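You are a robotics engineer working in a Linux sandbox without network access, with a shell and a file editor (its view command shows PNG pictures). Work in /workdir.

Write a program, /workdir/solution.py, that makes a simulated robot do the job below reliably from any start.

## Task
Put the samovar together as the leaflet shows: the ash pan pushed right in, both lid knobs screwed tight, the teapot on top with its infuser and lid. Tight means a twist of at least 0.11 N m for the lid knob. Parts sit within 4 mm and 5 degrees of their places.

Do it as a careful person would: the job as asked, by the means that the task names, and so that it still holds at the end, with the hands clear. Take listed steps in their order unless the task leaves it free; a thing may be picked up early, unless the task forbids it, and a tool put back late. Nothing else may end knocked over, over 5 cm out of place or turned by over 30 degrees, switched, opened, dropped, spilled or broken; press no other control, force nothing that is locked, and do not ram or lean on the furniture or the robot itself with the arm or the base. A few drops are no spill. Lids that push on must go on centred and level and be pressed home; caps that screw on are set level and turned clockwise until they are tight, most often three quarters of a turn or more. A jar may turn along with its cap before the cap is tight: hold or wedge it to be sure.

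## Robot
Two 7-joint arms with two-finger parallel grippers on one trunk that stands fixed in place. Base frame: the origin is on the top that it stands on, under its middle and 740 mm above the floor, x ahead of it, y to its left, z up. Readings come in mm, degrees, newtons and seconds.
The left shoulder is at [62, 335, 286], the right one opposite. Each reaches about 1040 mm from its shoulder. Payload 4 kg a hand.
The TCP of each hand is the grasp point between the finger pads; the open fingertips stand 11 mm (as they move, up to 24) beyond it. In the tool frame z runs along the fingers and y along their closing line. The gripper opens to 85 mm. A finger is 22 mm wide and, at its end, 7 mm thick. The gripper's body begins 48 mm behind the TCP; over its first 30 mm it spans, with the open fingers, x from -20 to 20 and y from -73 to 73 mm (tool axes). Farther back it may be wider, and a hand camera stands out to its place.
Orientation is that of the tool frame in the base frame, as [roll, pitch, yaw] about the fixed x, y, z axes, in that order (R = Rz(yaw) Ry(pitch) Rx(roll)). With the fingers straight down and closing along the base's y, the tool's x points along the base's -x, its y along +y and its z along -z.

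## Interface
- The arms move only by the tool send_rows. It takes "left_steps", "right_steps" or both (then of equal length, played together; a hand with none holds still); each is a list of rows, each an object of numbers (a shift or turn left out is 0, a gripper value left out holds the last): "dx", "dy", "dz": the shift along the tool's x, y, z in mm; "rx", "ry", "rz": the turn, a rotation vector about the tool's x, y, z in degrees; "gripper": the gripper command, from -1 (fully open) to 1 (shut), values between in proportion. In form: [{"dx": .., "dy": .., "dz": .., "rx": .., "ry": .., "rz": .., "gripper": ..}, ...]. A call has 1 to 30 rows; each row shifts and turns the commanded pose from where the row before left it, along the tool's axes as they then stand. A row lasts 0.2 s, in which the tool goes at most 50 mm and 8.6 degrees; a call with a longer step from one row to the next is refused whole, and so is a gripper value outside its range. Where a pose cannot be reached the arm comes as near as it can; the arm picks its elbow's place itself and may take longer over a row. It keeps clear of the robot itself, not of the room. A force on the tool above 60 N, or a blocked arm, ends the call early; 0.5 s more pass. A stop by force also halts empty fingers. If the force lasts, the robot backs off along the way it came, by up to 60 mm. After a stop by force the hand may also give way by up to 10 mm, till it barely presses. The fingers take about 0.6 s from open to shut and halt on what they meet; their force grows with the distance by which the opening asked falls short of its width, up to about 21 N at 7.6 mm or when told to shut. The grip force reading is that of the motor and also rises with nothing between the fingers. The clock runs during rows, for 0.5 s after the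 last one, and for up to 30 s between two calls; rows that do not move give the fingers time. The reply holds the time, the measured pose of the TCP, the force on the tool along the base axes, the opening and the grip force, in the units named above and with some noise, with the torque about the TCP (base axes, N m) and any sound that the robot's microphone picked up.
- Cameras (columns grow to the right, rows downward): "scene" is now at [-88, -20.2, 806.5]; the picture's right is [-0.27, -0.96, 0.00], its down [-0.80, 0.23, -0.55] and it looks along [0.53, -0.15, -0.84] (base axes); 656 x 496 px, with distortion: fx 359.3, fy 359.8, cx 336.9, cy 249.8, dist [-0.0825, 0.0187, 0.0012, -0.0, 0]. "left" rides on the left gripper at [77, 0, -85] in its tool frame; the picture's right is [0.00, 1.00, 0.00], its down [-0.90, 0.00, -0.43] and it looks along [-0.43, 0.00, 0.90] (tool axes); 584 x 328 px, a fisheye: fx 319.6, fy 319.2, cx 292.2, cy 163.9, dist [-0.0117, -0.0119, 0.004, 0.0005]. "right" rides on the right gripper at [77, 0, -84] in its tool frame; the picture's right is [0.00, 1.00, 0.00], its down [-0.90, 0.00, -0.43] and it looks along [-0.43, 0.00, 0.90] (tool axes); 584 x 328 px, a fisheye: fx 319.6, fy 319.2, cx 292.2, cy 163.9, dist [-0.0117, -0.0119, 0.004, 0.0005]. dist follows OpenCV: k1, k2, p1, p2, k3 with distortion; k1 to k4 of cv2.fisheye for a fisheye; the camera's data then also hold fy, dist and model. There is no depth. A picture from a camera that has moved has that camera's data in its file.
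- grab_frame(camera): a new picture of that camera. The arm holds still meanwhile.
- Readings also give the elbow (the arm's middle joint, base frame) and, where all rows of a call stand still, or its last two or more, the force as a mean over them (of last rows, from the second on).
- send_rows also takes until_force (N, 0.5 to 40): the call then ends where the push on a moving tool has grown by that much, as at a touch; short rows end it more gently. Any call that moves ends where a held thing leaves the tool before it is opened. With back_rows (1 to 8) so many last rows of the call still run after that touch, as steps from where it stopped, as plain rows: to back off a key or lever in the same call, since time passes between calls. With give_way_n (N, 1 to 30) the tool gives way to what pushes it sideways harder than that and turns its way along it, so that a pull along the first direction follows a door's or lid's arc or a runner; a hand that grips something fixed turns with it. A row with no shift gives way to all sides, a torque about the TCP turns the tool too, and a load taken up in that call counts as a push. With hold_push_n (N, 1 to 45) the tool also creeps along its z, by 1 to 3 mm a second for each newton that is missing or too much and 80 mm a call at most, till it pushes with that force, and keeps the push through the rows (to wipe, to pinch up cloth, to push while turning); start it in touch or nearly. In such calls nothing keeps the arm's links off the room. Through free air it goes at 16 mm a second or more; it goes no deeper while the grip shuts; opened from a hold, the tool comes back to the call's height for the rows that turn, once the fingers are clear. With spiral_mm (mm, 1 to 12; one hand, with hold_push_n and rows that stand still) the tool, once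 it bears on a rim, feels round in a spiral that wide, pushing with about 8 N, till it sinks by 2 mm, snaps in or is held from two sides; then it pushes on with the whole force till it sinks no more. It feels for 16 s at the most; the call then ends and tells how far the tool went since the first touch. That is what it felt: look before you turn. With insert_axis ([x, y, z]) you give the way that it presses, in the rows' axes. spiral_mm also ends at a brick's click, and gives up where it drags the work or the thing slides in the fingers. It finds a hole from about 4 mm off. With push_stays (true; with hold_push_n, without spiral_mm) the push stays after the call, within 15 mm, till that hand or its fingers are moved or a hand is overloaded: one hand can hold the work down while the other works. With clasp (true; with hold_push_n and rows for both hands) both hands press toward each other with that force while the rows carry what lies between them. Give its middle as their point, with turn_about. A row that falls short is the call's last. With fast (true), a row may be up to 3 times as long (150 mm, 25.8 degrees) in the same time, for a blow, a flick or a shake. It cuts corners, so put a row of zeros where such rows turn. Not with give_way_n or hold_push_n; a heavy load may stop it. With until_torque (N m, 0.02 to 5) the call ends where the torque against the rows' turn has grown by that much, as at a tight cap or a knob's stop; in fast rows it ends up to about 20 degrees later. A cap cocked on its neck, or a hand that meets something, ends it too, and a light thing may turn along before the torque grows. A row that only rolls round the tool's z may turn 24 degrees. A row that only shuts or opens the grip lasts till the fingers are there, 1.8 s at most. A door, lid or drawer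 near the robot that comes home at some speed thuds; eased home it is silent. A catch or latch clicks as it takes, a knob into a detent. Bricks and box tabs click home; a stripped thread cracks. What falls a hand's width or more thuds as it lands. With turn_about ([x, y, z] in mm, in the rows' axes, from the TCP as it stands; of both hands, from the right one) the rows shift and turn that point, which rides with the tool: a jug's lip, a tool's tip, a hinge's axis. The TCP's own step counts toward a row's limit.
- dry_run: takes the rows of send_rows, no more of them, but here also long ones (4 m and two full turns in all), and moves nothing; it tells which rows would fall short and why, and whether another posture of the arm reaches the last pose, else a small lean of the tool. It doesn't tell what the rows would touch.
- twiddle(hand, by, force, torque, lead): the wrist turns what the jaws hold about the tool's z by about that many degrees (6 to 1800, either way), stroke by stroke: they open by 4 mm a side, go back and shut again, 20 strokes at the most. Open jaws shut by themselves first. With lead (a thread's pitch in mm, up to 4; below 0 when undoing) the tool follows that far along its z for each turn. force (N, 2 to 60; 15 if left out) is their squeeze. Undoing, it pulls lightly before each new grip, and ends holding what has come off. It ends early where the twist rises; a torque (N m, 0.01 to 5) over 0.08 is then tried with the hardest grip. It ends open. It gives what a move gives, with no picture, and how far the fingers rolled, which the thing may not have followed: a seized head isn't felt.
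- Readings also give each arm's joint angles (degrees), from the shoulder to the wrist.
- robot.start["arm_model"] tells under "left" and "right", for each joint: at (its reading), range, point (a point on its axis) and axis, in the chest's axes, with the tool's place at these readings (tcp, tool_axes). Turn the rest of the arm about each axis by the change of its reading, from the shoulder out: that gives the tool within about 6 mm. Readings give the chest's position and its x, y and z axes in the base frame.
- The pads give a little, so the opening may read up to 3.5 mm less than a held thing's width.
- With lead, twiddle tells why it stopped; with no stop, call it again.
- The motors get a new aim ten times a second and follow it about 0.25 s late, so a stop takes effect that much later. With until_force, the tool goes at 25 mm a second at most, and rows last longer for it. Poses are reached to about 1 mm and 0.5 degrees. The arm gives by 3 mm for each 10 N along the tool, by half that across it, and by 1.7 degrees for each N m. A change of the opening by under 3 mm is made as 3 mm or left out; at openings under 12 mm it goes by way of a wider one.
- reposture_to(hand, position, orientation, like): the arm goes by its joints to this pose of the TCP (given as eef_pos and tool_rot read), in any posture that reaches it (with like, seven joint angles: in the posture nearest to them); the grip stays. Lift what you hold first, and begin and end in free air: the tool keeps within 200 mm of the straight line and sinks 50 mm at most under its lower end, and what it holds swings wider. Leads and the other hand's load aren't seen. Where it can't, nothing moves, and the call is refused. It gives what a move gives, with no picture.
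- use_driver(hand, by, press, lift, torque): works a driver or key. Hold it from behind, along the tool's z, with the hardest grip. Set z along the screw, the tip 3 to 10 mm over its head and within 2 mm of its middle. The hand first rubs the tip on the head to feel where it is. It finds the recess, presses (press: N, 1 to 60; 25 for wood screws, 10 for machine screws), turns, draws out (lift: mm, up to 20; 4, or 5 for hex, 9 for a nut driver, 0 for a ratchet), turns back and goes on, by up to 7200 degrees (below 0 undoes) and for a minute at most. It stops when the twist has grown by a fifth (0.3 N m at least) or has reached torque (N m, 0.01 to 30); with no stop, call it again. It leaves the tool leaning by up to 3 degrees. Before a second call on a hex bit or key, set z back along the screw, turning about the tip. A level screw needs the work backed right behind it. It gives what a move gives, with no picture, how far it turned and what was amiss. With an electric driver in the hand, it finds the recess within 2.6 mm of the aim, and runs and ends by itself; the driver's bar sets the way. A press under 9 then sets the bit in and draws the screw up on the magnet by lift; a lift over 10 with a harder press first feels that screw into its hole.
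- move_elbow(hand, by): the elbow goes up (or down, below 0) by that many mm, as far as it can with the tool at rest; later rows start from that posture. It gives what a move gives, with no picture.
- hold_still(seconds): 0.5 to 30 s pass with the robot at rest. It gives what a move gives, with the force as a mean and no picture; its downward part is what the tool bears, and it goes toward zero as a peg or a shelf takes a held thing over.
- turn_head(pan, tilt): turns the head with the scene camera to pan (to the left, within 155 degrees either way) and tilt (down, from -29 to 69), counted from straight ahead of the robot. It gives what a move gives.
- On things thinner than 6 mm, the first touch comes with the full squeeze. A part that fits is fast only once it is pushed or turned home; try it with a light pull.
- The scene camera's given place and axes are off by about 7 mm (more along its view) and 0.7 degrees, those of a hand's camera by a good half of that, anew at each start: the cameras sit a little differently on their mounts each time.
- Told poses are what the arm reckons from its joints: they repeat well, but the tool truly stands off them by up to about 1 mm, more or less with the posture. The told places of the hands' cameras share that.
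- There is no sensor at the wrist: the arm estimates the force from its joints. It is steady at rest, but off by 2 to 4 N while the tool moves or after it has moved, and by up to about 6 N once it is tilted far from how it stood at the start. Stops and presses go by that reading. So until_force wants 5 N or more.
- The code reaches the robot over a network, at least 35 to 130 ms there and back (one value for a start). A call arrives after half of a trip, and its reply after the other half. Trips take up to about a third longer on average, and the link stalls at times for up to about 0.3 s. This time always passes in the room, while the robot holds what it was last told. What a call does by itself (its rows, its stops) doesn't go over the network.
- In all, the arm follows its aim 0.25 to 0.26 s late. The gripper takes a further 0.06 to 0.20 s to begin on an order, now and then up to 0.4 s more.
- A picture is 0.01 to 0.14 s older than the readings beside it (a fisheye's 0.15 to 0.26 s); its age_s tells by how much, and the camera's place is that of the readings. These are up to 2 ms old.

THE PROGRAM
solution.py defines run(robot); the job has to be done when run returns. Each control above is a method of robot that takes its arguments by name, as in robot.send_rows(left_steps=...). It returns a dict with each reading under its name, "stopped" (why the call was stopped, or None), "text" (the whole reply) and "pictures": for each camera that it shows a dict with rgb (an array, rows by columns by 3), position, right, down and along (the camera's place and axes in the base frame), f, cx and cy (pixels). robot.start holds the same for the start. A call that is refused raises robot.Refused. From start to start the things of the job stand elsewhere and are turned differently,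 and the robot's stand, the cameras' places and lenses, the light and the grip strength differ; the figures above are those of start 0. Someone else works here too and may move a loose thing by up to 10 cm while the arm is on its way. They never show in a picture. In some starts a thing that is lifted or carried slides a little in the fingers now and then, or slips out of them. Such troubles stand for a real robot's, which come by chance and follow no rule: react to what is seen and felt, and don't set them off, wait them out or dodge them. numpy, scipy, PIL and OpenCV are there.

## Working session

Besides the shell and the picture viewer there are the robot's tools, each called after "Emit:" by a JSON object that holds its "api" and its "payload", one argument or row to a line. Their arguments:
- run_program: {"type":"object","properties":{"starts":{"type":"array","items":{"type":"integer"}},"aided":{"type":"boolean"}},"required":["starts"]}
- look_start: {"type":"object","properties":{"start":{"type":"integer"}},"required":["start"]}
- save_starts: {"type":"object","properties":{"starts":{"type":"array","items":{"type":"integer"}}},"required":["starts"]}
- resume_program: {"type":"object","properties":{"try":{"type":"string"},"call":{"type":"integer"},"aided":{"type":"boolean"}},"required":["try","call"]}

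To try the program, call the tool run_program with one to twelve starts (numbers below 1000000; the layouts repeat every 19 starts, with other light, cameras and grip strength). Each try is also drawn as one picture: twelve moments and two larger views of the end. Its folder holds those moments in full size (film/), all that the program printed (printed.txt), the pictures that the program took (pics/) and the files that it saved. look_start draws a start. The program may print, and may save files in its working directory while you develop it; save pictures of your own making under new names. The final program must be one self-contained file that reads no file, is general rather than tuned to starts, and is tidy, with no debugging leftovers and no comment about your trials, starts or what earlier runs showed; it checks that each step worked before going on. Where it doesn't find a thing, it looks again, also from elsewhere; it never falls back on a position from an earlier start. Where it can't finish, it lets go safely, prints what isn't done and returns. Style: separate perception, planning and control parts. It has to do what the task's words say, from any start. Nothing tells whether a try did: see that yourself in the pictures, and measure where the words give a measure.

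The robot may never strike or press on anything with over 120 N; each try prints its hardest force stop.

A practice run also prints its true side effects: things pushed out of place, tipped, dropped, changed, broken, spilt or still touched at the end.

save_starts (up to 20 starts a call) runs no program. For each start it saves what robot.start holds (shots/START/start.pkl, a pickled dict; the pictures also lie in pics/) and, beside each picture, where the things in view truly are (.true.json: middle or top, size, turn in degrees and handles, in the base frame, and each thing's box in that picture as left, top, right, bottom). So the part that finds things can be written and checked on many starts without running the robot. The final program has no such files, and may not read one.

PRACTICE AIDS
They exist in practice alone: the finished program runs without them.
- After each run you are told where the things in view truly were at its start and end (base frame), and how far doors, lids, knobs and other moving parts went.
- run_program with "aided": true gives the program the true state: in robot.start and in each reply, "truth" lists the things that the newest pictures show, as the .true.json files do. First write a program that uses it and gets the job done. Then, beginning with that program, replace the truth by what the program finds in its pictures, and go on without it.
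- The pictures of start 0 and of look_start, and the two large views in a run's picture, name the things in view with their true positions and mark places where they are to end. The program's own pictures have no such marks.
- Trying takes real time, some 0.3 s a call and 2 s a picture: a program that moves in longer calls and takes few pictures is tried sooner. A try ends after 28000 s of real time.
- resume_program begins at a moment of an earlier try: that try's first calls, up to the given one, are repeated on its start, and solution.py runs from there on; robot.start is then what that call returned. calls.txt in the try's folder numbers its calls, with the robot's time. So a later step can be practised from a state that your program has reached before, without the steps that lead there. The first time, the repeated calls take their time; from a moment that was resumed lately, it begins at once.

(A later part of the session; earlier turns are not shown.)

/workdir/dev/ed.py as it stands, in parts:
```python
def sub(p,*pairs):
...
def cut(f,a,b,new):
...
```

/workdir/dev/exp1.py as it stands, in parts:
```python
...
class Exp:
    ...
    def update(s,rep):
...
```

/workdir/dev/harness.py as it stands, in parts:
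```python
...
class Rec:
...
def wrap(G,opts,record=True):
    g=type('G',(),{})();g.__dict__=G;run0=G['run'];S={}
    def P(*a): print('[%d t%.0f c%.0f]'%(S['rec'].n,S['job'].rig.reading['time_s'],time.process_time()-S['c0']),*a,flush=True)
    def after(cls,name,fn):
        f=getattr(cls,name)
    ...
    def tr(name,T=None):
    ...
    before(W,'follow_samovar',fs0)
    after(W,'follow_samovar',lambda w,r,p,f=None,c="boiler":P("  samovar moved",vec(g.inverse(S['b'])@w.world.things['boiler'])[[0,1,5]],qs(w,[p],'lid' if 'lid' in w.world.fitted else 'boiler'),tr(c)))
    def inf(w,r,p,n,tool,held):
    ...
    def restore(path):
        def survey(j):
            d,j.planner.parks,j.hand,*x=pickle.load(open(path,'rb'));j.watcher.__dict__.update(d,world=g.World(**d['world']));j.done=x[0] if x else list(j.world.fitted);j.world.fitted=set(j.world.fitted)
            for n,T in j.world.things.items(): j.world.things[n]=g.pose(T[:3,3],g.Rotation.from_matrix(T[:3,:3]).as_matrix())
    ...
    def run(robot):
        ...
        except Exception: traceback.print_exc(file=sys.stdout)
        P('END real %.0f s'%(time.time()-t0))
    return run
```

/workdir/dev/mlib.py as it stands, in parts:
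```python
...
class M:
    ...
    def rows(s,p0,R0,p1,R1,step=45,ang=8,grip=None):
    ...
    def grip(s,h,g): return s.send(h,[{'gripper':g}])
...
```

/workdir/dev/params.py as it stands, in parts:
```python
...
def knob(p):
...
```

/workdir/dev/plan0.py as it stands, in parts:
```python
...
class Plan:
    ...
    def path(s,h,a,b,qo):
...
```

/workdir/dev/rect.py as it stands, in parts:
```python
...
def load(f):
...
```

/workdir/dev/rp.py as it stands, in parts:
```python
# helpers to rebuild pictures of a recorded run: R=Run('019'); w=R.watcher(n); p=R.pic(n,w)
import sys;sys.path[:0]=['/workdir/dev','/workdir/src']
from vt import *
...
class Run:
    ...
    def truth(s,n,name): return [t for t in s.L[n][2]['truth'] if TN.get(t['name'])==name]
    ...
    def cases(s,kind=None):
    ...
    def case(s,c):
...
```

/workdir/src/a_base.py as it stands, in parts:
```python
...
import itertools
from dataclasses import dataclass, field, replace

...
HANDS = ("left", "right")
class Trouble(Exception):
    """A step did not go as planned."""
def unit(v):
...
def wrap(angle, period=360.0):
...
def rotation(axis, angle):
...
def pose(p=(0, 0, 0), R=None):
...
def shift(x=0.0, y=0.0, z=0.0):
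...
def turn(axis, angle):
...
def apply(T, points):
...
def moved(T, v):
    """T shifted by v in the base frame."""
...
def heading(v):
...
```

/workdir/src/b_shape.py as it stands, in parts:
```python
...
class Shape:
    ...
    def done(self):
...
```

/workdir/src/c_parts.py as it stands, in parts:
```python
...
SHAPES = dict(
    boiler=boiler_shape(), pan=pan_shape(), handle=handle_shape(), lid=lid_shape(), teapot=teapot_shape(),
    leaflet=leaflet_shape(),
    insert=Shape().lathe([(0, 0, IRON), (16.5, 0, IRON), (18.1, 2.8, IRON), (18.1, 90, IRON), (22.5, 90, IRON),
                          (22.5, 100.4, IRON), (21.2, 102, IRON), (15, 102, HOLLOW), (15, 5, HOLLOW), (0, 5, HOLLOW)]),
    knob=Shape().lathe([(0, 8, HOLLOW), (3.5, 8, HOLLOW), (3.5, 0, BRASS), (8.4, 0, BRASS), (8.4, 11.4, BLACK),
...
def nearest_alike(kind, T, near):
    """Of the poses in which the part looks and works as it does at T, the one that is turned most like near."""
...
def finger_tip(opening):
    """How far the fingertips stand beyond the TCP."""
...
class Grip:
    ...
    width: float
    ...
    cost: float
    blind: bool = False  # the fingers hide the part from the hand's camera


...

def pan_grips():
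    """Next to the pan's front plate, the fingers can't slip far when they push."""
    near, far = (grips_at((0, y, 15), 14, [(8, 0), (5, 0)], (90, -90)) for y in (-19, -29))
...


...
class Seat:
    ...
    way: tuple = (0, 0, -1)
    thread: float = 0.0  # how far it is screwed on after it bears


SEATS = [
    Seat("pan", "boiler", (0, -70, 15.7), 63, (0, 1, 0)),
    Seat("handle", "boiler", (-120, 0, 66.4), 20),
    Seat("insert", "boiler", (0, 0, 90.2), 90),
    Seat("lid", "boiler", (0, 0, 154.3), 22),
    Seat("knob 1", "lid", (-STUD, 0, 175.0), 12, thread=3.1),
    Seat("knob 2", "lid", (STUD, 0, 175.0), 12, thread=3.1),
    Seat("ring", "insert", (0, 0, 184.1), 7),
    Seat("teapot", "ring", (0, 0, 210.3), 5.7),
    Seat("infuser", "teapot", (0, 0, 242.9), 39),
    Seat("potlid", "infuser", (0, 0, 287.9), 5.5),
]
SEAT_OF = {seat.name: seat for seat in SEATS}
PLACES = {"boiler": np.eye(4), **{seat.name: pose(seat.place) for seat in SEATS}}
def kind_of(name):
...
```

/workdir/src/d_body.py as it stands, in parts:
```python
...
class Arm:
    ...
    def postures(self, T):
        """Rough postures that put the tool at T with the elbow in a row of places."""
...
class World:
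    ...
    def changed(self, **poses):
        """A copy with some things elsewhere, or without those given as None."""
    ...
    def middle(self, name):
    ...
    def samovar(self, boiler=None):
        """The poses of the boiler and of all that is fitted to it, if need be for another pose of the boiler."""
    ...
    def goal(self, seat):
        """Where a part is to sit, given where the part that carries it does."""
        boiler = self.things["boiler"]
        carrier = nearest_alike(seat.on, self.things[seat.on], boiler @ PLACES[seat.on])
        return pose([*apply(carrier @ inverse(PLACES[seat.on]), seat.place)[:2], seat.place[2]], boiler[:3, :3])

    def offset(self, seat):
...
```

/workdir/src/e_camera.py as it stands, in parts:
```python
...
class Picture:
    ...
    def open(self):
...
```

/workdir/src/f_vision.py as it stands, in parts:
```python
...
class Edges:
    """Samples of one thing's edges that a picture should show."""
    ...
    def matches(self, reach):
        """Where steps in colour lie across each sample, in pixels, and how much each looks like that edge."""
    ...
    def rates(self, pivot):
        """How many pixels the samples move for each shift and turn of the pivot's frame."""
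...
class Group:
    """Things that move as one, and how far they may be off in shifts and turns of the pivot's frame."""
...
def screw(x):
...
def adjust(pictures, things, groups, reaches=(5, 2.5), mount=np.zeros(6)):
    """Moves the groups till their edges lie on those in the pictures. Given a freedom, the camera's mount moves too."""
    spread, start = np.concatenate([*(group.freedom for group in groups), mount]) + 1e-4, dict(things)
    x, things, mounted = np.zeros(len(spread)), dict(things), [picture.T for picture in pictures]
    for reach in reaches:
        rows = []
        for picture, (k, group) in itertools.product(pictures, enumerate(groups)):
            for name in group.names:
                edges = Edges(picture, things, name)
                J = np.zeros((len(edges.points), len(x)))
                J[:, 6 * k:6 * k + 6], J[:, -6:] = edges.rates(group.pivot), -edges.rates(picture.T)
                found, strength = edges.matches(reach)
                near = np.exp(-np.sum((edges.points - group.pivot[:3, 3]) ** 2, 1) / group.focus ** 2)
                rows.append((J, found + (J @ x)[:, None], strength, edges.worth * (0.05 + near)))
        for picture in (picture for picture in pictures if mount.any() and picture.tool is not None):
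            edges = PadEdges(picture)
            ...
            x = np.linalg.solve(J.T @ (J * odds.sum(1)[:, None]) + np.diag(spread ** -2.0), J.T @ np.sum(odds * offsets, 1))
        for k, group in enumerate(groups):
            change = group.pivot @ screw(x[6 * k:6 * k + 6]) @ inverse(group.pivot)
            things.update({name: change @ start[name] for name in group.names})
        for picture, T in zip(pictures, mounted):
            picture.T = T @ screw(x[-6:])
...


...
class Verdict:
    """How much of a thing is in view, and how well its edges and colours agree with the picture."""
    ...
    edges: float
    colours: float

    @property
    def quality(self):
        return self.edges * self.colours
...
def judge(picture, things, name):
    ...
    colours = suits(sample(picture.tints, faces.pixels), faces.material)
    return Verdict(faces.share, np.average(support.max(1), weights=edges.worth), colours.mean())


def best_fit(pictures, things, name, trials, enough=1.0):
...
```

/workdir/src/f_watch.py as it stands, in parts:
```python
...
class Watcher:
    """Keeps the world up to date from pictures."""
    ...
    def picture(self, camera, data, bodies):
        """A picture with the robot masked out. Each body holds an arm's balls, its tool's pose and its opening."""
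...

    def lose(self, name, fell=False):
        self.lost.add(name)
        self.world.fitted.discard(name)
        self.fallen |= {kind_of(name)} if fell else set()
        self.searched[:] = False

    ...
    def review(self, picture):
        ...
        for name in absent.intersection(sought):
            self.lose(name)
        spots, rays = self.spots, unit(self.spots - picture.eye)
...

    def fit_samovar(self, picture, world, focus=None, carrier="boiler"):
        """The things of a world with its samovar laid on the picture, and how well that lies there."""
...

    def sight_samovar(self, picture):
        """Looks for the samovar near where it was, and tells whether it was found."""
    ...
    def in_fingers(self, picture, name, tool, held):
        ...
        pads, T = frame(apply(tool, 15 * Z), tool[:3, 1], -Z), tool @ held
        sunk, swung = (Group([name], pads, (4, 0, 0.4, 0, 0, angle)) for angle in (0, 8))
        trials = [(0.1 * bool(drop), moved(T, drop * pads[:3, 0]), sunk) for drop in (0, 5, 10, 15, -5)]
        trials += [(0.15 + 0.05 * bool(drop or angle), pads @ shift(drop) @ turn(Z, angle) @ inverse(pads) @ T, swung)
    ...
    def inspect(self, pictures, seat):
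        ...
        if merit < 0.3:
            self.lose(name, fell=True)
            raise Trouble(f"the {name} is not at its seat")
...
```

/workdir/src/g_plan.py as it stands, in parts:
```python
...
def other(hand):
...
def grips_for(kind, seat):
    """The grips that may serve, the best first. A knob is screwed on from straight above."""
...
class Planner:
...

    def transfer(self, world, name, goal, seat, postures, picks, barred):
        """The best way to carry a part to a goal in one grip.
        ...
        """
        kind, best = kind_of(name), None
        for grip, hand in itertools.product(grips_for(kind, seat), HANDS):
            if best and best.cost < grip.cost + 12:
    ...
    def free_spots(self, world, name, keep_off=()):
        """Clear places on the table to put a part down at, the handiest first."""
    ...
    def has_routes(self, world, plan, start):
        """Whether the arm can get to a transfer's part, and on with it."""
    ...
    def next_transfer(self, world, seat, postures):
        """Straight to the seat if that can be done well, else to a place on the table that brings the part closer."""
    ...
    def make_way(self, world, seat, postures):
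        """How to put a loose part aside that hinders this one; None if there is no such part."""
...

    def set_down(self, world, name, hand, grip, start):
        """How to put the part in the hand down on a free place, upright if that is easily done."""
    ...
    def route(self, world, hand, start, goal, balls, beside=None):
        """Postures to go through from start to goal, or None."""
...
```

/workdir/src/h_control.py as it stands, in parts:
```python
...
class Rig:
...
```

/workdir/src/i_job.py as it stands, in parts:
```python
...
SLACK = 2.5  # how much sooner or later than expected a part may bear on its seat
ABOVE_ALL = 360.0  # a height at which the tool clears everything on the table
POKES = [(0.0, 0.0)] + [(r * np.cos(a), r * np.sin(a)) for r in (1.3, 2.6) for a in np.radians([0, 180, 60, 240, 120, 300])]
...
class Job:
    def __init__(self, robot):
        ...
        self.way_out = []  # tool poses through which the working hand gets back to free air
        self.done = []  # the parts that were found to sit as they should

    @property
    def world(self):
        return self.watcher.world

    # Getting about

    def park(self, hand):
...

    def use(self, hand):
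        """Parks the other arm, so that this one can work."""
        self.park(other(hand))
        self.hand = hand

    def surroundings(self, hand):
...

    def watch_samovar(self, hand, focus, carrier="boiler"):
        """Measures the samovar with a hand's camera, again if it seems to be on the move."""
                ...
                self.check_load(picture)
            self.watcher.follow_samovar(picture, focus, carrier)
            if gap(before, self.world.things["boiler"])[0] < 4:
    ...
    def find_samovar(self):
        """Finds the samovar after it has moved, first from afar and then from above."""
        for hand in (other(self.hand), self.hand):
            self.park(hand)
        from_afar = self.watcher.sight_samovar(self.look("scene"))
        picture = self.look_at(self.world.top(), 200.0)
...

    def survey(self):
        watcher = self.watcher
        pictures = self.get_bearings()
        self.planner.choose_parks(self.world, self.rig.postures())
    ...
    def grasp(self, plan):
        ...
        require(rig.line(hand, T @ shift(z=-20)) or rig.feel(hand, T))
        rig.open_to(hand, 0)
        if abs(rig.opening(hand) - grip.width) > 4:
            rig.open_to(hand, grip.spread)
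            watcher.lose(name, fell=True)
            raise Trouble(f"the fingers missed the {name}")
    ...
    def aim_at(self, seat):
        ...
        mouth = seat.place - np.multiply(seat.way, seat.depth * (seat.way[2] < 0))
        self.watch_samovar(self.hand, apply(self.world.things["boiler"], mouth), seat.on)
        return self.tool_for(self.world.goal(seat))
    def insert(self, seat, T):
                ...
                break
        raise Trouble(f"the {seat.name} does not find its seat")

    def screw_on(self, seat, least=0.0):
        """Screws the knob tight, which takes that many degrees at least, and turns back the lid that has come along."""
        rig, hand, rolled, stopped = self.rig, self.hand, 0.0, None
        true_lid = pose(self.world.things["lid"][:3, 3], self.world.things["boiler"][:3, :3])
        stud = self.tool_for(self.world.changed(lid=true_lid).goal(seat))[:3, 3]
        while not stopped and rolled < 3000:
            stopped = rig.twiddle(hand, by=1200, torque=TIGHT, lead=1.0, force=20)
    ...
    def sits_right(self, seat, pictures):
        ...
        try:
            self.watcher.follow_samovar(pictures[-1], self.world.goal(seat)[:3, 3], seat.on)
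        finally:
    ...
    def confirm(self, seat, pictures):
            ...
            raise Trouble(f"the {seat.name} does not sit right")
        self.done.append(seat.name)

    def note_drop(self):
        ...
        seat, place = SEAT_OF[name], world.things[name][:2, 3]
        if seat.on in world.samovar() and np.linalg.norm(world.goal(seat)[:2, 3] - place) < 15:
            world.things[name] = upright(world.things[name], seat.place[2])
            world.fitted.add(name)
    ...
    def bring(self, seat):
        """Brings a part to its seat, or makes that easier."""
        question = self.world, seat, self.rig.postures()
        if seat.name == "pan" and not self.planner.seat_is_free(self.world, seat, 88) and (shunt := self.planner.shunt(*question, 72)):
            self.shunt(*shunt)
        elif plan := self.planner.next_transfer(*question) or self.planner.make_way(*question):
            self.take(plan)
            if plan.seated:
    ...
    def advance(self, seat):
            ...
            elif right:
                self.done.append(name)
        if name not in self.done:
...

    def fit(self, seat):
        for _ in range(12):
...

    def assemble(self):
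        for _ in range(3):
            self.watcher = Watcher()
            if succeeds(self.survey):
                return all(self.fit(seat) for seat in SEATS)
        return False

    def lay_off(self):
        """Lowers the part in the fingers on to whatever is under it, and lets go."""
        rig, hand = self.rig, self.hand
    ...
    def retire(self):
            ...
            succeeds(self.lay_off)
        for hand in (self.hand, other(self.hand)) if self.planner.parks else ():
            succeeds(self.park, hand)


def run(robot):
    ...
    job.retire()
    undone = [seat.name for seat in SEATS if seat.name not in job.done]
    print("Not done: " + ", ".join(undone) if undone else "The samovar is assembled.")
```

```bash
cd /workdir && cat > /tmp/e.py <<'EOF'
import sys;sys.path.insert(0,'/workdir/dev')
from ed import *
sub('f_vision.py',
('''        for picture, (k, group) in itertools.product(pictures, enumerate(groups)):
            for name in group.names:
                edges = Edges(picture, things, name)
                J = np.zeros((len(edges.points), len(x)))
                J[:, 6 * k:6 * k + 6], J[:, -6:] = edges.rates(group.pivot), -edges.rates(picture.T)
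                found, strength = edges.matches(reach)
                near = np.exp(-np.sum((edges.points - group.pivot[:3, 3]) ** 2, 1) / group.focus ** 2)
                rows.append((J, found + (J @ x)[:, None], strength, edges.worth * (0.05 + near)))
''','''        for picture, name in itertools.product(pictures, whole.names):
            edges = Edges(picture, things, name)
            J = np.hstack([*(edges.rates(group.pivot) * (name in group.names) for group in groups), -edges.rates(picture.T)])
            found, strength = edges.matches(reach)
            near = np.exp(-np.sum((edges.points - whole.pivot[:3, 3]) ** 2, 1) / whole.focus ** 2)
            rows.append((J, found + (J @ x)[:, None], strength, edges.worth * (0.05 + near)))
'''),
('''    """Moves the groups till their edges lie on those in the pictures. Given a freedom, the camera's mount moves too."""
    spread, start = np.concatenate([*(group.freedom for group in groups), mount]) + 1e-4, dict(things)
    x, things, mounted = np.zeros(len(spread)), dict(things), [picture.T for picture in pictures]
''','''    """Moves the first group, and the others within it, till their edges lie on those in the pictures.

    Given a freedom, the camera's mount moves too.
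    """
    spread, start, whole = np.concatenate([*(group.freedom for group in groups), mount]) + 1e-4, things, groups[0]
    x, mounted = np.zeros(len(spread)), [picture.T for picture in pictures]
'''),
('''        for k, group in enumerate(groups):
            change = group.pivot @ screw(x[6 * k:6 * k + 6]) @ inverse(group.pivot)
            things.update({name: change @ start[name] for name in group.names})
''','''        things = dict(start)
        for group, motion in reversed(list(zip(groups, x.reshape(-1, 6)))):
            things.update({name: group.pivot @ screw(motion) @ inverse(group.pivot) @ things[name] for name in group.names})
'''),
('''    colours: float

''','''    colours: float
    area: float = 1e-3  # in pixels

'''),
('''colours.mean())

''','''colours.mean(), len(colours) * faces.step ** 2)


def judge_together(picture, things, names):
    verdicts = np.array([astuple(judge(picture, things, name)) for name in names])
    return Verdict(*np.average(verdicts, 0, verdicts[:, -1]))

'''))
sub('a_base.py',('import dataclass, field','import astuple, dataclass, field'))
cut('f_watch.py','    def fit_samovar(','    def sight_samovar','''    def fit_samovar(self, picture, world, focus=None):
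        """The things of a world with its samovar laid on the picture, most closely about a point, and how well it lies."""
        names = list(world.samovar())
        groups = [Group(names, world.things["boiler"], (5, 5, 0, 0, 0, 3))]
        for loose in world.fitted & {"lid", "teapot"}:
            play = 0.0 if "ring" in names else 0.5
            knobs = [name for name in world.fitted if SEAT_OF[name].thread and SEAT_OF[name].on == loose]
            groups.append(Group([loose, *knobs], world.things[loose], (play, play, 0, 0, 0, 2)))
        things = adjust([picture], world.things, groups, (7, 3))
        if focus is not None:
            things = adjust([picture], things, [Group(names, pose(focus), (0.7, 0.7, 0, 0, 0, 0), 45.0)], (2,))
        return things, judge_together(picture, things, names)

    def follow_samovar(self, picture, focus):
        """Measures the boiler and all that is fitted to it, if the picture shows enough of them."""
        things, verdict = self.fit_samovar(picture, self.world, focus)
        if verdict.share > 0.1:
            if verdict.quality < 0.35:
                self.lose("boiler")
                raise Trouble("the samovar is not where it was")
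            self.world.things.update(things)

''')
sub('d_body.py',
('''        """Where a part is to sit, given where the part that carries it does."""
        boiler = self.things["boiler"]
        carrier = nearest_alike(seat.on, self.things[seat.on], boiler @ PLACES[seat.on])
        return pose([*apply(carrier @ inverse(PLACES[seat.on]), seat.place)[:2], seat.place[2]], boiler[:3, :3])
''','''        """Where a part is to sit: as near to its place on the boiler as the part that carries it lets it be."""
        boiler = self.things["boiler"]
        carrier = nearest_alike(seat.on, self.things[seat.on], boiler @ PLACES[seat.on])
        off = (apply(carrier @ inverse(PLACES[seat.on]), seat.place) - apply(boiler, seat.place)) * (1, 1, 0)
        return moved(boiler @ pose(seat.place), unit(off) * max(0.0, np.linalg.norm(off) - seat.play))
'''))
sub('c_parts.py',
('''    thread: float = 0.0  # how far it is screwed on after it bears
''','''    thread: float = 0.0  # how far it is screwed on after it bears
    play: float = 0.0  # how far off its carrier's middle it surely goes in
'''),
('(0, 0, 184.1), 7)','(0, 0, 184.1), 7, play=1.2)'),('(0, 0, 210.3), 5.7)','(0, 0, 210.3), 5.7, play=0.6)'),
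('(0, 0, 242.9), 39)','(0, 0, 242.9), 39, play=0.8)'),('(0, 0, 287.9), 5.5)','(0, 0, 287.9), 5.5, play=0.5)'))
sub('i_job.py',
('def watch_samovar(self, hand, focus, carrier="boiler"):','def watch_samovar(self, hand, focus):'),
('follow_samovar(picture, focus, carrier)','follow_samovar(picture, focus)'),
('mouth), seat.on)','mouth))'),
('self.world.goal(seat)[:3, 3], seat.on)','self.world.goal(seat)[:3, 3])'),
('''    def use(self, hand):
        """Parks the other arm, so that this one can work."""
        self.park(other(hand))
        self.hand = hand
''','''    def make_room_for(self, hand):
        """Parks the other arm; this one too if it is in the way."""
        if not succeeds(self.park, other(hand)):
            self.park(hand)
            self.park(other(hand))

    def park_both(self):
        self.make_room_for(self.hand)
        self.park(self.hand)

    def use(self, hand):
        self.make_room_for(hand)
        self.hand = hand
'''),
('''        self.park(other(hand))
        self.travel(views''','''        self.make_room_for(hand)
        self.travel(views'''),
('''        for hand in (other(self.hand), self.hand):
            self.park(hand)
        from_afar''','''        self.park_both()
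        from_afar'''),
('''        for hand in (self.hand, other(self.hand)) if self.planner.parks else ():
            succeeds(self.park, hand)
''','''        if self.planner.parks:
            succeeds(self.park_both)
'''),
('''        """Screws the knob tight, which takes that many degrees at least, and turns back the lid that has come along."""
''','''        """Screws the knob tight, which takes that many degrees at least."""
'''),
('''        true_lid = pose(self.world.things["lid"][:3, 3], self.world.things["boiler"][:3, :3])
        stud = self.tool_for(self.world.changed(lid=true_lid).goal(seat))[:3, 3]
''',''),
('''        rig.open_to(hand, 0)
        rig.line(hand, moved(rig.aims[hand], (stud - rig.tool(hand)[:3, 3]) * (1, 1, 0)), 1.0, until_force=8)
''','''        self.straighten_lid(seat)

    def straighten_lid(self, seat):
        """Turns back the lid that has come along with a knob, by shutting the fingers where that knob belongs."""
        rig, hand, world = self.rig, self.hand, self.world
        boiler, tool = world.things["boiler"], rig.tool(hand)
        around = unit(np.cross(Z, boiler[:3, :3] @ seat.place))
        roll = (heading(tool[:3, 1]) - heading(around)) % 180 - 180 * (rig.posture(hand)[6] * rig.arms[hand].clockwise > 0)
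        T = moved(tool @ turn(Z, roll), (apply(boiler, seat.place) - tool[:3, 3]) * (1, 1, 0))
        rig.open_to(hand, self.load.grip.spread)
        require(rig.line(hand, moved(T, around)))
        rig.open_to(hand, 0)
        rig.line(hand, T)
        world.things.update({name: boiler @ PLACES[name] for name in world.fitted if kind_of(name) in ("lid", "knob")})
'''))
sub('/workdir/dev/harness.py',
("""    def P(*a): print('[%d t%.0f c%.0f]'%(S['rec'].n,S['job'].rig.reading['time_s'],time.process_time()-S['c0']),*a,flush=True)
""","""    out=open('trace.txt','w') if record else sys.stdout
    def P(*a): print('[%d t%.0f c%.0f]'%(S['rec'].n,S['job'].rig.reading['time_s'],time.process_time()-S['c0']),*a,flush=True,file=out)
    def both(t):
        P(t)
        if record: print(S['rec'].n,t.replace('Trouble: ','').replace('stopped ','')[:52],flush=True)
    G['print']=both
"""),
("""lambda w,r,p,f=None,c="boiler":P""","""lambda w,r,p,f=None:P"""),
("""else 'boiler'),tr(c)))""","""else 'boiler'),tr('boiler'),tr('lid') if 'lid' in w.world.fitted else ''))"""),
("P('END real %.0f s'%(time.time()-t0))","both('END real %.0f s'%(time.time()-t0))"))
sub('/workdir/dev/log',("head -1)/printed.txt","head -1)/trace.txt; [ -f $f ] || f=${f%trace.txt}printed.txt"))
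EOF
python3 /tmp/e.py; cat > /tmp/t.py <<'EOF'
from rp import *
import time
def err(R,n,w,name):
    L=R.truth(n,kind_of(name))
    if not L or name not in w.world.samovar(): return [np.nan]*3
    t=min(L,key=lambda t:np.linalg.norm(w.world.middle(name)-t['centre']))
    return [*(w.world.middle(name)-t['centre'])[:2],wrap(heading(w.world.things[name][:3,0])-t['yaw'],180)]
for run in sys.argv[1:]:
    R=Run(run)
    for c in R.cases('follow_samovar'):
        w,ps,a=R.case(c);n=c[1][0]
        if 'lid' not in w.world.fitted: continue
        e0=err(R,n,w,'boiler');t0=time.time()
        th,v=w.fit_samovar(ps[0],w.world,a[0]);w.world.things.update(th)
        print(n,len(w.world.fitted),np.round(e0,1),np.round(err(R,n,w,'boiler'),1),np.round(err(R,n,w,'lid'),1),'%.2f %.2f %.2f %.1fs'%(v.share,v.edges,v.colours,time.time()-t0))
EOF
dev/py /tmp/t.py 021_start3 021_start8 | sed 's/  */ /g'
```

```text
311 4 [ 0.1 -1.5 -0. ] [ 0.5 -0.8 0. ] [ 0.6 0.1 -0.1] 0.55 0.81 0.85 0.2s
315 4 [ 0.5 -0.9 -0.1] [ 0.3 -1.1 -0.1] [ 0.6 -0.5 0.3] 0.36 0.80 0.87 0.2s
326 4 [ 2.2 -0.2 -1.2] [-0.8 -1.4 0.3] [-1.2 0.2 0.9] 0.87 0.90 0.88 0.2s
365 5 [-0.7 -1.5 0.3] [-0.3 -1.3 0.3] [-0.7 0.3 0.3] 0.48 0.86 0.96 0.2s
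369 5 [-0.3 -1.3 0.3] [-0. -1.9 0.5] [-0.2 -0.1 0.6] 0.76 0.88 0.94 0.2s
380 5 [-0. -1.8 0.7] [-0.2 -1.1 0.9] [-0.1 0.3 0.1] 0.84 0.80 0.91 0.2s
396 6 [ 1.6 1.5 -1.4] [ 0.5 -1.2 0.6] [ 0.7 -0.2 -0.1] 0.70 0.86 0.89 0.3s
398 6 [ 1. -0.5 1.1] [ 0.6 -0.6 1. ] [ 0.3 -0.1 -0.1] 0.63 0.86 0.87 0.3s
405 6 [ 0.7 -0.4 1.1] [ 0.8 -0.7 0.9] [ 0.8 -0.1 0.8] 0.69 0.80 0.88 0.3s
422 7 [ 0.7 -0.7 0.7] [ 0.2 -0.5 0.9] [-0.2 -0.4 0. ] 0.52 0.65 0.85 0.3s
424 7 [-0.3 -1.1 0.2] [-0.2 -0.6 0.8] [-0.6 -0.5 0.1] 0.54 0.67 0.87 0.3s
504 7 [-0.8 -1.1 0.2] [-0.2 0.3 0.4] [-0.8 0.2 1. ] 0.42 0.73 0.85 0.3s
506 7 [ 0.9 -0.2 0.2] [-0.1 0.7 0.5] [-0.7 0.6 1. ] 0.41 0.72 0.89 0.3s
513 7 [ 0.9 -0.1 0.3] [-0.5 -0.2 0.8] [-1. -0.2 1.5] 0.41 0.81 0.78 0.3s
517 7 [-0.4 -0.4 0.7] [-0.1 -0.6 0.6] [-0.6 -0.6 0.2] 0.46 0.68 0.81 0.3s
533 7 [ 0. -0.8 0.5] [ 0.3 -0.6 0.8] [-0.1 -0.6 -0.5] 0.48 0.80 0.89 0.3s
535 7 [ 0.5 -0.7 0.8] [ 0.7 -0.6 1. ] [ 0.3 -0.5 0.2] 0.47 0.82 0.90 0.3s
542 7 [ 0.5 -1. 0.8] [-1. 0. 0.9] [-1.4 0.1 1.7] 0.43 0.79 0.89 0.3s
557 8 [-1.2 -0.4 0.7] [-1. -0.7 0.9] [-1.5 -0.6 2.1] 0.58 0.75 0.94 0.4s
559 8 [-0.9 -0.7 0.8] [-0.6 -0.6 0.7] [-1.1 -0.6 2.4] 0.54 0.73 0.93 0.4s
568 8 [-0.4 -0.6 0.7] [-1. -0.7 0.8] [-1.5 -0.7 2.2] 0.48 0.73 0.91 0.4s
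584 9 [-0.9 -0.6 0.8] [-0.7 -0.3 0.9] [-1.1 -0.2 1.8] 0.46 0.68 0.90 0.4s
586 9 [-0.2 -0.4 0.8] [-0.4 -0.9 0.8] [-0.8 -0.8 1.9] 0.46 0.75 0.90 0.5s
593 9 [-0.2 -0.8 0.8] [-0.2 -0.8 0.8] [-0.6 -0.8 1.9] 0.44 0.75 0.88 0.4s
224 4 [1.2 0.3 0.3] [1.9 0.4 0.3] [ 1.3 -0.1 0.5] 0.44 0.84 0.86 0.3s
228 4 [1.9 0.3 0.3] [1.4 1.5 0.4] [0.6 0.1 0.6] 0.81 0.74 0.80 0.3s
239 4 [1.1 0.7 0.3] [1.1 0.9 0.4] [ 0.7 -0.1 0. ] 0.68 0.83 0.85 0.3s
279 5 [1.3 0.6 0.1] [ 1.8 -0.8 -0.2] [ 1. -2. -0.5] 0.42 0.86 0.88 0.2s
283 5 [ 1.3 -0.3 -0.8] [ 0.5 0.8 -0.5] [ 1.3 -0.9 -0.4] 0.77 0.89 0.92 0.2s
294 5 [ 1.3 0.8 -0.9] [ 1.2 -0.6 0.1] [ 0.5 -1.1 -0.1] 0.66 0.81 0.90 0.2s
311 6 [ 1.4 0.4 -1.1] [1.2 0.1 0.4] [-0.2 -0. 0.2] 0.69 0.86 0.77 0.3s
313 6 [ 0.7 1.7 -1.1] [1.3 0.8 0.6] [0.1 0.2 0. ] 0.64 0.86 0.78 0.3s
320 6 [ 0.9 1.9 -1. ] [1. 1.4 0. ] [-0.2 0.6 0.3] 0.69 0.88 0.74 0.3s
336 7 [ 0.5 2.3 -1.2] [1.7 0.9 0.4] [ 0.3 -0. 0.3] 0.52 0.76 0.57 0.3s
338 7 [ 2. 0.6 -0.1] [0.7 0.7 0.4] [-0.8 -0.1 0.4] 0.50 0.76 0.60 0.3s
345 7 [1.2 0.2 0. ] [0.5 1.4 0.2] [-0.9 0.4 0.1] 0.42 0.85 0.59 0.3s
361 8 [ 0.8 1.3 -0.1] [1.1 0.9 0.4] [-0.4 -0. 0.2] 0.60 0.78 0.78 0.3s
363 8 [0.9 1.1 0. ] [1. 0.4 0.4] [-0.5 -0.5 0.3] 0.57 0.80 0.78 0.4s
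372 8 [1.1 0.7 0.1] [0.4 1.3 0.2] [-1. 0.3 0.2] 0.47 0.82 0.74 0.3s
387 9 [0.5 1.5 0. ] [-1.3 0.6 -0.2] [-2.5 -0.6 -0. ] 0.38 0.67 0.75 0.4s
421 9 [ 2.4 -0.5 -0.1] [1.3 1. 1. ] [-0.5 0.4 1.2] 0.46 0.74 0.90 0.4s
423 9 [1.2 0.9 0.6] [1.3 0.6 0.7] [-0.3 -0.1 1. ] 0.46 0.83 0.92 0.4s
430 9 [1.2 0.7 0.3] [0.9 0.9 0.3] [-0.5 -0. 0.7] 0.46 0.82 0.87 0.4s
```

```bash
cd /workdir && cat > /tmp/e.py <<'EOF'
import sys;sys.path.insert(0,'/workdir/dev')
from ed import *
sub('f_watch.py',
('''        sunk, swung = (Group([name], pads, (4, 0, 0.4, 0, 0, angle)) for angle in (0, 8))
''','''        sunk, swung = (Group([name], pads, (4, 0, 0.4, 4 * (name in ("lid", "teapot")), 0, angle)) for angle in (0, 8))
'''),
('''    def lose(self, name, fell=False):
''','''    def lose(self, name):
'''),
('''        self.fallen |= {kind_of(name)} if fell else set()
''','''        self.fallen.add(kind_of(name))
'''),
('self.lose(name, fell=True)','self.lose(name)'))
s=open('/workdir/src/i_job.py').read().replace(', fell=True','');open('/workdir/src/i_job.py','w').write(s)
sub('c_parts.py',
('''    blind: bool = False  # the fingers hide the part from the hand's camera
''','''    blind: bool = False  # the hand's camera can't tell how the part lies in the fingers
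    give: float = 4.0  # by how much the opening may differ from the width
'''),
('''def pan_grips():
''','''def rough_grips(kind, T):
    """Grips from all sides about the middle of a part that lies at T. It may turn as the fingers shut."""
    found = []
    for yaw, lean, depth in itertools.product(range(0, 360, 20), (0, 20, -20, 40, -40), (5, 0)):
        tool = inverse(T) @ pose(apply(T, SHAPES[kind].centre), rotation(Z, yaw)) @ turn(Y, 180 + lean)
        across = apply(inverse(tool), SHAPES[kind].hull)[:, 1]
        width = np.ptp(across)
        if width < 78:
            tool = tool @ shift(0, across.min() + width / 2, depth - finger_tip(width))
            found.append(Grip(tool, width, lean, width + 7, width + 0.3 * abs(lean) - 3 * depth, True, max(width - 6, 4)))
    return sorted(found, key=lambda grip: grip.cost)


def pan_grips():
'''))
sub('g_plan.py',
('def transfer(self, world, name, goal, seat, postures, picks, barred):','def transfer(self, world, name, goal, seat, postures, picks, barred, grips=None):'),
('''        kind, best = kind_of(name), None
        for grip, hand in itertools.product(grips_for(kind, seat), HANDS):''','''        kind, best = kind_of(name), None
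        for grip, hand in itertools.product(grips or grips_for(kind, seat), HANDS):'''),
('''    def set_down(self''','''    def pluck(self, world, seat, postures):
        """How to bring a part that no proper grip gets at to a free place, held anyhow."""
        name, picks = seat.name, {}
        T, middle = world.things[name], world.middle(name)
        foot = [*middle[:2], apply(T, SHAPES[kind_of(name)].hull)[:, 2].min()]
        for spot in self.free_spots(world, name):
            plan = self.transfer(world, name, moved(T, spot - foot), None, postures, picks, set(), rough_grips(kind_of(name), T))
            if plan and self.has_routes(world, plan, postures[plan.hand]):
                return plan
        return None

    def set_down(self'''))
sub('i_job.py',
('abs(rig.opening(hand) - grip.width) > 4','abs(rig.opening(hand) - grip.width) > grip.give'),
('''        elif plan := self.planner.next_transfer(*question) or self.planner.make_way(*question):
''','''        elif plan := self.planner.next_transfer(*question) or self.planner.make_way(*question) or (well_seen and self.planner.pluck(*question)):
'''),
('''        question = self.world, seat, self.rig.postures()
''','''        question, well_seen = (self.world, seat, self.rig.postures()), self.watcher.grain[seat.name] < 0.8
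'''),
('''                break
        raise Trouble(f"the {seat.name} does not find its seat")''','''                break
        self.done.discard(seat.on)
        raise Trouble(f"the {seat.name} does not find its seat")'''),
('self.done = []  #','self.done = set()  #'),('self.done.append(seat.name)','self.done.add(seat.name)'),('self.done.append(name)','self.done.add(name)'),
('''        if seat.on in world.samovar() and np.linalg.norm(world.goal(seat)[:2, 3] - place) < 15:
''','''        miss = np.linalg.norm(world.goal(seat)[:2, 3] - place) if seat.on in world.samovar() else np.inf
        if miss < 130:
            self.done.discard(seat.on)
        if miss < 15:
'''),
('''    undone = [seat.name for seat in SEATS if seat.name not in job.done]
    print("Not done: " + ", ".join(undone) if undone else''','''    print("Not done: " + ", ".join(job.undone) if job.undone else'''),
('''    # Getting about
''','''    @property
    def undone(self):
        return [seat.name for seat in SEATS if seat.name not in self.done]

    # Getting about
'''))
cut('i_job.py','    def fit(self, seat):','    def lay_off','''    def assemble(self):
        tries = Counter()
        if any(succeeds(self.survey) for _ in range(3)):
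            while self.undone and tries[self.undone[0]] < PATIENCE:
                tries[self.undone[0]] += 1
                if succeeds(self.recover):
                    succeeds(self.advance, SEAT_OF[self.undone[0]])

''')
sub('i_job.py',('''    def survey(self):
        watcher = self.watcher
''','''    def survey(self):
        self.watcher = watcher = Watcher()
'''),('ABOVE_ALL = ','PATIENCE = 16  # steps that are spent on one part at most\nABOVE_ALL = '))
sub('a_base.py',('from dataclasses','from collections import Counter\nfrom dataclasses'))
sub('/workdir/dev/harness.py',("j.done=x[0] if x else list(j.world.fitted)","j.done=set(x[0] if x else j.world.fitted)"))
EOF
python3 /tmp/e.py; cat > dev/drops.py <<'EOF'
# practice only: lets go of each part once at a random place on its way
_travel=Job.travel;DROPPED=set();RND=[]
def _tr(j,q,hand=None):
    if not RND: RND.append(np.random.default_rng(int(abs(j.rig.robot.start['pictures']['scene']['f'])*1000)))
    r=RND[0]
    if j.load and hand in (None,j.hand) and j.load.name not in DROPPED and r.random()<0.8:
        rig,h=j.rig,j.hand;world,balls=j.surroundings(h);path=j.planner.route(world,h,rig.posture(h),q,balls,rig.posture(other(h)))
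        if path is not None:
            DROPPED.add(j.load.name);Q=np.vstack([rig.posture(h),path]);L=np.abs(np.diff(Q,axis=0)).max(1);s=r.random()*L.sum()
            for a,b,l in zip(Q,Q[1:],L):
                b=a+(b-a)*min(1,s/l)
                for wp in np.linspace(a,b,int(np.abs(b-a).max()/70)+2)[1:]: require(rig.swing_to(h,wp))
                s-=l
                if s<=0: break
            rig.open_to(h,rig.opening(h)+6);rig.open_to(h,0)
            raise Trouble('FORCED %s %s'%(j.load.name,rig.tool(h)[:3,3].round()))
    _travel(j,q,hand)
Job.travel=_tr
PATIENCE=9
EOF
python3 dev/build.py dev /workdir/dev/drops.py && timeout 600 dev/py dev/replay.py 021_start8 2>&1 | tail -3 | cut -c1-200
```

```text
2604 lines
[231 t453 c65]     twiddle [313.   78.4 216. ] [  2.  21. -56. 109.  21.  60. 139.] {'stopped': None, 'time_s': 452.6, 'fingers rolled': 1030.0, 'strokes': 6}
[232 t467 c65]     twiddle [311.8  79.3 215.5] [  2.  21. -55. 109.  20.  60. 132.] {'stopped': 'the twist at the wrist rose to the torque asked for', 'time_s': 466.6, 'fingers rolled': 32.0, 'strokes
diverged: send_rows vs grab_frame
```

Emit:
{"api": "run_program", "payload": {
  "starts": [0,1,5,6],
  "aided": true
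}}

```text
start 0: the program ran to its end; ended at 575 s after 349 calls; force stops 0; side effects: none; picture: runs/022_start0/film.png
truly, at the start (base frame, mm): samovar boiler middle [465.0, -203.0, 90.0], turned 177.0 degrees; ash pan middle [643.0, -314.0, 14.0], turned 13.0 degrees; tap handle middle [155.0, -325.0, 24.0], turned 70.0 degrees; charcoal insert middle [413.0, -45.0, 51.0], turned -145.0 degrees; boiler lid middle [154.0, -89.0, 16.0], turned 8.0 degrees; teapot ring middle [532.0, -55.0, 16.0], turned -26.0 degrees; enamel teapot middle [749.0, -129.0, 36.0], turned -53.0 degrees; tea infuser middle [775.0, -271.0, 26.0], turned -114.0 degrees; teapot lid middle [982.0, -129.0, 16.0], turned -6.0 degrees; lid knob middle [215.0, -377.0, 11.0], turned 14.0 degrees; lid knob middle [439.0, -422.0, 11.0], turned -11.0 degrees; small parts block middle [351.0, -371.0, 15.0], turned -12.0 degrees; samovar leaflet middle [792.0, 179.0, 133.0], turned 13.0 degrees
truly, at the end (base frame, mm): samovar boiler middle [437.0, -162.0, 90.0], turned -136.0 degrees; ash pan middle [365.0, -148.0, 29.0], turned -136.0 degrees; tap handle middle [307.0, 67.0, 8.0], turned 147.0 degrees; charcoal insert middle [413.0, -45.0, 51.0], turned -145.0 degrees; boiler lid middle [154.0, -89.0, 16.0], turned 8.0 degrees; teapot ring middle [532.0, -55.0, 16.0], turned -26.0 degrees; enamel teapot middle [749.0, -129.0, 36.0], turned -53.0 degrees; tea infuser middle [775.0, -271.0, 26.0], turned -114.0 degrees; teapot lid middle [982.0, -129.0, 16.0], turned -6.0 degrees; lid knob middle [215.0, -377.0, 11.0], turned 14.0 degrees; lid knob middle [439.0, -422.0, 11.0], turned -11.0 degrees
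96 FORCED pan [ 648. -291.  122.]
109 in row 3 (right hand): the held thing left the tool;
115 there is no way to bring the pan to its seat
197 FORCED handle [ 215. -308.  158.]
207 there is no way to bring the handle to its seat
346 in row 3 (left hand): the held thing left the tool; 
349 Not done: handle, insert, lid, knob 1, knob 2, ring,
349 END real 1390 s

start 1: the program ran to its end; ended at 421 s after 250 calls; force stops 0; side effects: none; picture: runs/022_start1/film.png
truly, at the start (base frame, mm): samovar boiler middle [505.0, -115.0, 90.0], turned -90.0 degrees; ash pan middle [588.0, -300.0, 14.0], turned 2.0 degrees; tap handle middle [357.0, -365.0, 24.0], turned -137.0 degrees; charcoal insert middle [89.0, -217.0, 51.0], turned 123.0 degrees; boiler lid middle [222.0, -46.0, 16.0], turned -29.0 degrees; teapot ring middle [644.0, 61.0, 16.0], turned 14.0 degrees; enamel teapot middle [840.0, -120.0, 36.0], turned -168.0 degrees; tea infuser middle [644.0, -115.0, 26.0], turned 94.0 degrees; teapot lid middle [784.0, -283.0, 16.0], turned 149.0 degrees; lid knob middle [182.0, -349.0, 11.0], turned -71.0 degrees; lid knob middle [257.0, -255.0, 11.0], turned -99.0 degrees; samovar leaflet middle [751.0, 266.0, 133.0], turned 4.0 degrees; small parts block middle [269.0, -205.0, 15.0], turned 21.0 degrees
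truly, at the end (base frame, mm): samovar boiler middle [510.0, -116.0, 90.0], turned -90.0 degrees; ash pan middle [449.0, -158.0, 30.0], turned -91.0 degrees; tap handle middle [511.0, -39.0, 90.0], turned -90.0 degrees; charcoal insert middle [89.0, -217.0, 51.0], turned 123.0 degrees; boiler lid middle [222.0, -46.0, 16.0], turned -29.0 degrees; teapot ring middle [644.0, 61.0, 16.0], turned 14.0 degrees; enamel teapot middle [840.0, -120.0, 36.0], turned -168.0 degrees; tea infuser middle [644.0, -115.0, 26.0], turned 94.0 degrees; teapot lid middle [784.0, -283.0, 16.0], turned 149.0 degrees; lid knob middle [182.0, -349.0, 11.0], turned -71.0 degrees; lid knob middle [257.0, -255.0, 11.0], turned -99.0 degrees
43 FORCED pan [ 596. -245.  289.]
124 FORCED handle [ 566. -278.  203.]
184 the arm fell short
192 the arm fell short
200 the arm fell short
208 the arm fell short
216 the arm fell short
224 the arm fell short
232 the arm fell short
240 the arm fell short
248 the arm fell short
250 Not done: insert, lid, knob 1, knob 2, ring, teapot,
250 END real 1075 s

start 5: the program ran to its end; ended at 405 s after 139 calls; force stops 0; side effects: none; picture: runs/022_start5/film.png
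truly, at the start (base frame, mm): samovar boiler middle [369.0, 15.0, 90.0], turned -73.0 degrees; ash pan middle [427.0, -182.0, 14.0], turned -46.0 degrees; tap handle middle [444.0, -320.0, 24.0], turned 16.0 degrees; charcoal insert middle [233.0, -137.0, 51.0], turned -169.0 degrees; boiler lid middle [49.0, -173.0, 16.0], turned 10.0 degrees; teapot ring middle [596.0, -266.0, 16.0], turned 149.0 degrees; enamel teapot middle [837.0, -145.0, 36.0], turned -44.0 degrees; tea infuser middle [699.0, -93.0, 26.0], turned 2.0 degrees; teapot lid middle [700.0, -279.0, 16.0], turned -56.0 degrees; lid knob middle [224.0, -368.0, 11.0], turned 173.0 degrees; lid knob middle [282.0, -374.0, 11.0], turned -150.0 degrees; samovar leaflet middle [601.0, 294.0, 133.0], turned 1.0 degrees; small parts block middle [213.0, -309.0, 15.0], turned 4.0 degrees
truly, at the end (base frame, mm): samovar boiler middle [363.0, 86.0, 90.0], turned -65.0 degrees; ash pan middle [72.0, 34.0, 14.0], turned -154.0 degrees; tap handle middle [444.0, -320.0, 24.0], turned 16.0 degrees; charcoal insert middle [233.0, -137.0, 51.0], turned -169.0 degrees; boiler lid middle [49.0, -173.0, 16.0], turned 10.0 degrees; teapot ring middle [596.0, -266.0, 16.0], turned 149.0 degrees; enamel teapot middle [837.0, -145.0, 36.0], turned -44.0 degrees; tea infuser middle [699.0, -93.0, 26.0], turned 2.0 degrees; teapot lid middle [700.0, -279.0, 16.0], turned -56.0 degrees; lid knob middle [224.0, -368.0, 11.0], turned 173.0 degrees; lid knob middle [282.0, -374.0, 11.0], turned -150.0 degrees; samovar leaflet middle [601.0, 294.0, 133.0], turned 1.0 degrees
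107 FORCED pan [186.  -6. 206.]
114 there is no way to bring the pan to its seat
120 there is no way to bring the pan to its seat
126 there is no way to bring the pan to its seat
132 there is no way to bring the pan to its seat
138 there is no way to bring the pan to its seat
139 Not done: pan, handle, insert, lid, knob 1, knob 2, 
139 END real 1194 s

start 6: the program ran to its end; ended at 664 s after 303 calls; force stops 0; side effects: none; picture: runs/022_start6/film.png
truly, at the start (base frame, mm): samovar boiler middle [160.0, 114.0, 90.0], turned 13.0 degrees; ash pan middle [469.0, 111.0, 14.0], turned -179.0 degrees; tap handle middle [420.0, -143.0, 24.0], turned -103.0 degrees; charcoal insert middle [348.0, -12.0, 51.0], turned 141.0 degrees; boiler lid middle [23.0, -180.0, 16.0], turned 42.0 degrees; teapot ring middle [602.0, 69.0, 16.0], turned 63.0 degrees; enamel teapot middle [449.0, 283.0, 36.0], turned 40.0 degrees; tea infuser middle [534.0, 198.0, 26.0], turned 62.0 degrees; teapot lid middle [708.0, 309.0, 16.0], turned -33.0 degrees; lid knob middle [219.0, -109.0, 27.0], turned 98.0 degrees; lid knob middle [380.0, -234.0, 11.0], turned 29.0 degrees; small parts block middle [256.0, -114.0, 15.0], turned 14.0 degrees; samovar leaflet middle [374.0, 519.0, 133.0], turned 40.0 degrees
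truly, at the end (base frame, mm): samovar boiler middle [220.0, 184.0, 90.0], turned -15.0 degrees; ash pan middle [500.0, 150.0, 14.0], turned 120.0 degrees; tap handle middle [420.0, -143.0, 24.0], turned -103.0 degrees; charcoal insert middle [348.0, -12.0, 51.0], turned 141.0 degrees; boiler lid middle [23.0, -180.0, 16.0], turned 42.0 degrees; teapot ring middle [602.0, 69.0, 16.0], turned 63.0 degrees; enamel teapot middle [449.0, 283.0, 36.0], turned 40.0 degrees; tea infuser middle [486.0, 23.0, 26.0], turned 32.0 degrees; teapot lid middle [708.0, 309.0, 16.0], turned -33.0 degrees; lid knob middle [219.0, -109.0, 27.0], turned 98.0 degrees; lid knob middle [380.0, -234.0, 11.0], turned 29.0 degrees; samovar leaflet middle [374.0, 519.0, 133.0], turned 40.0 degrees
78 the pan is not where it was
96 FORCED pan [520. 122. 100.]
111 FORCED infuser [497.  20. 130.]
175 the pan does not find its slot
231 the pan does not find its slot
286 the pan does not find its slot
303 Not done: pan, handle, insert, lid, knob 1, knob 2, 
303 END real 1427 s
```

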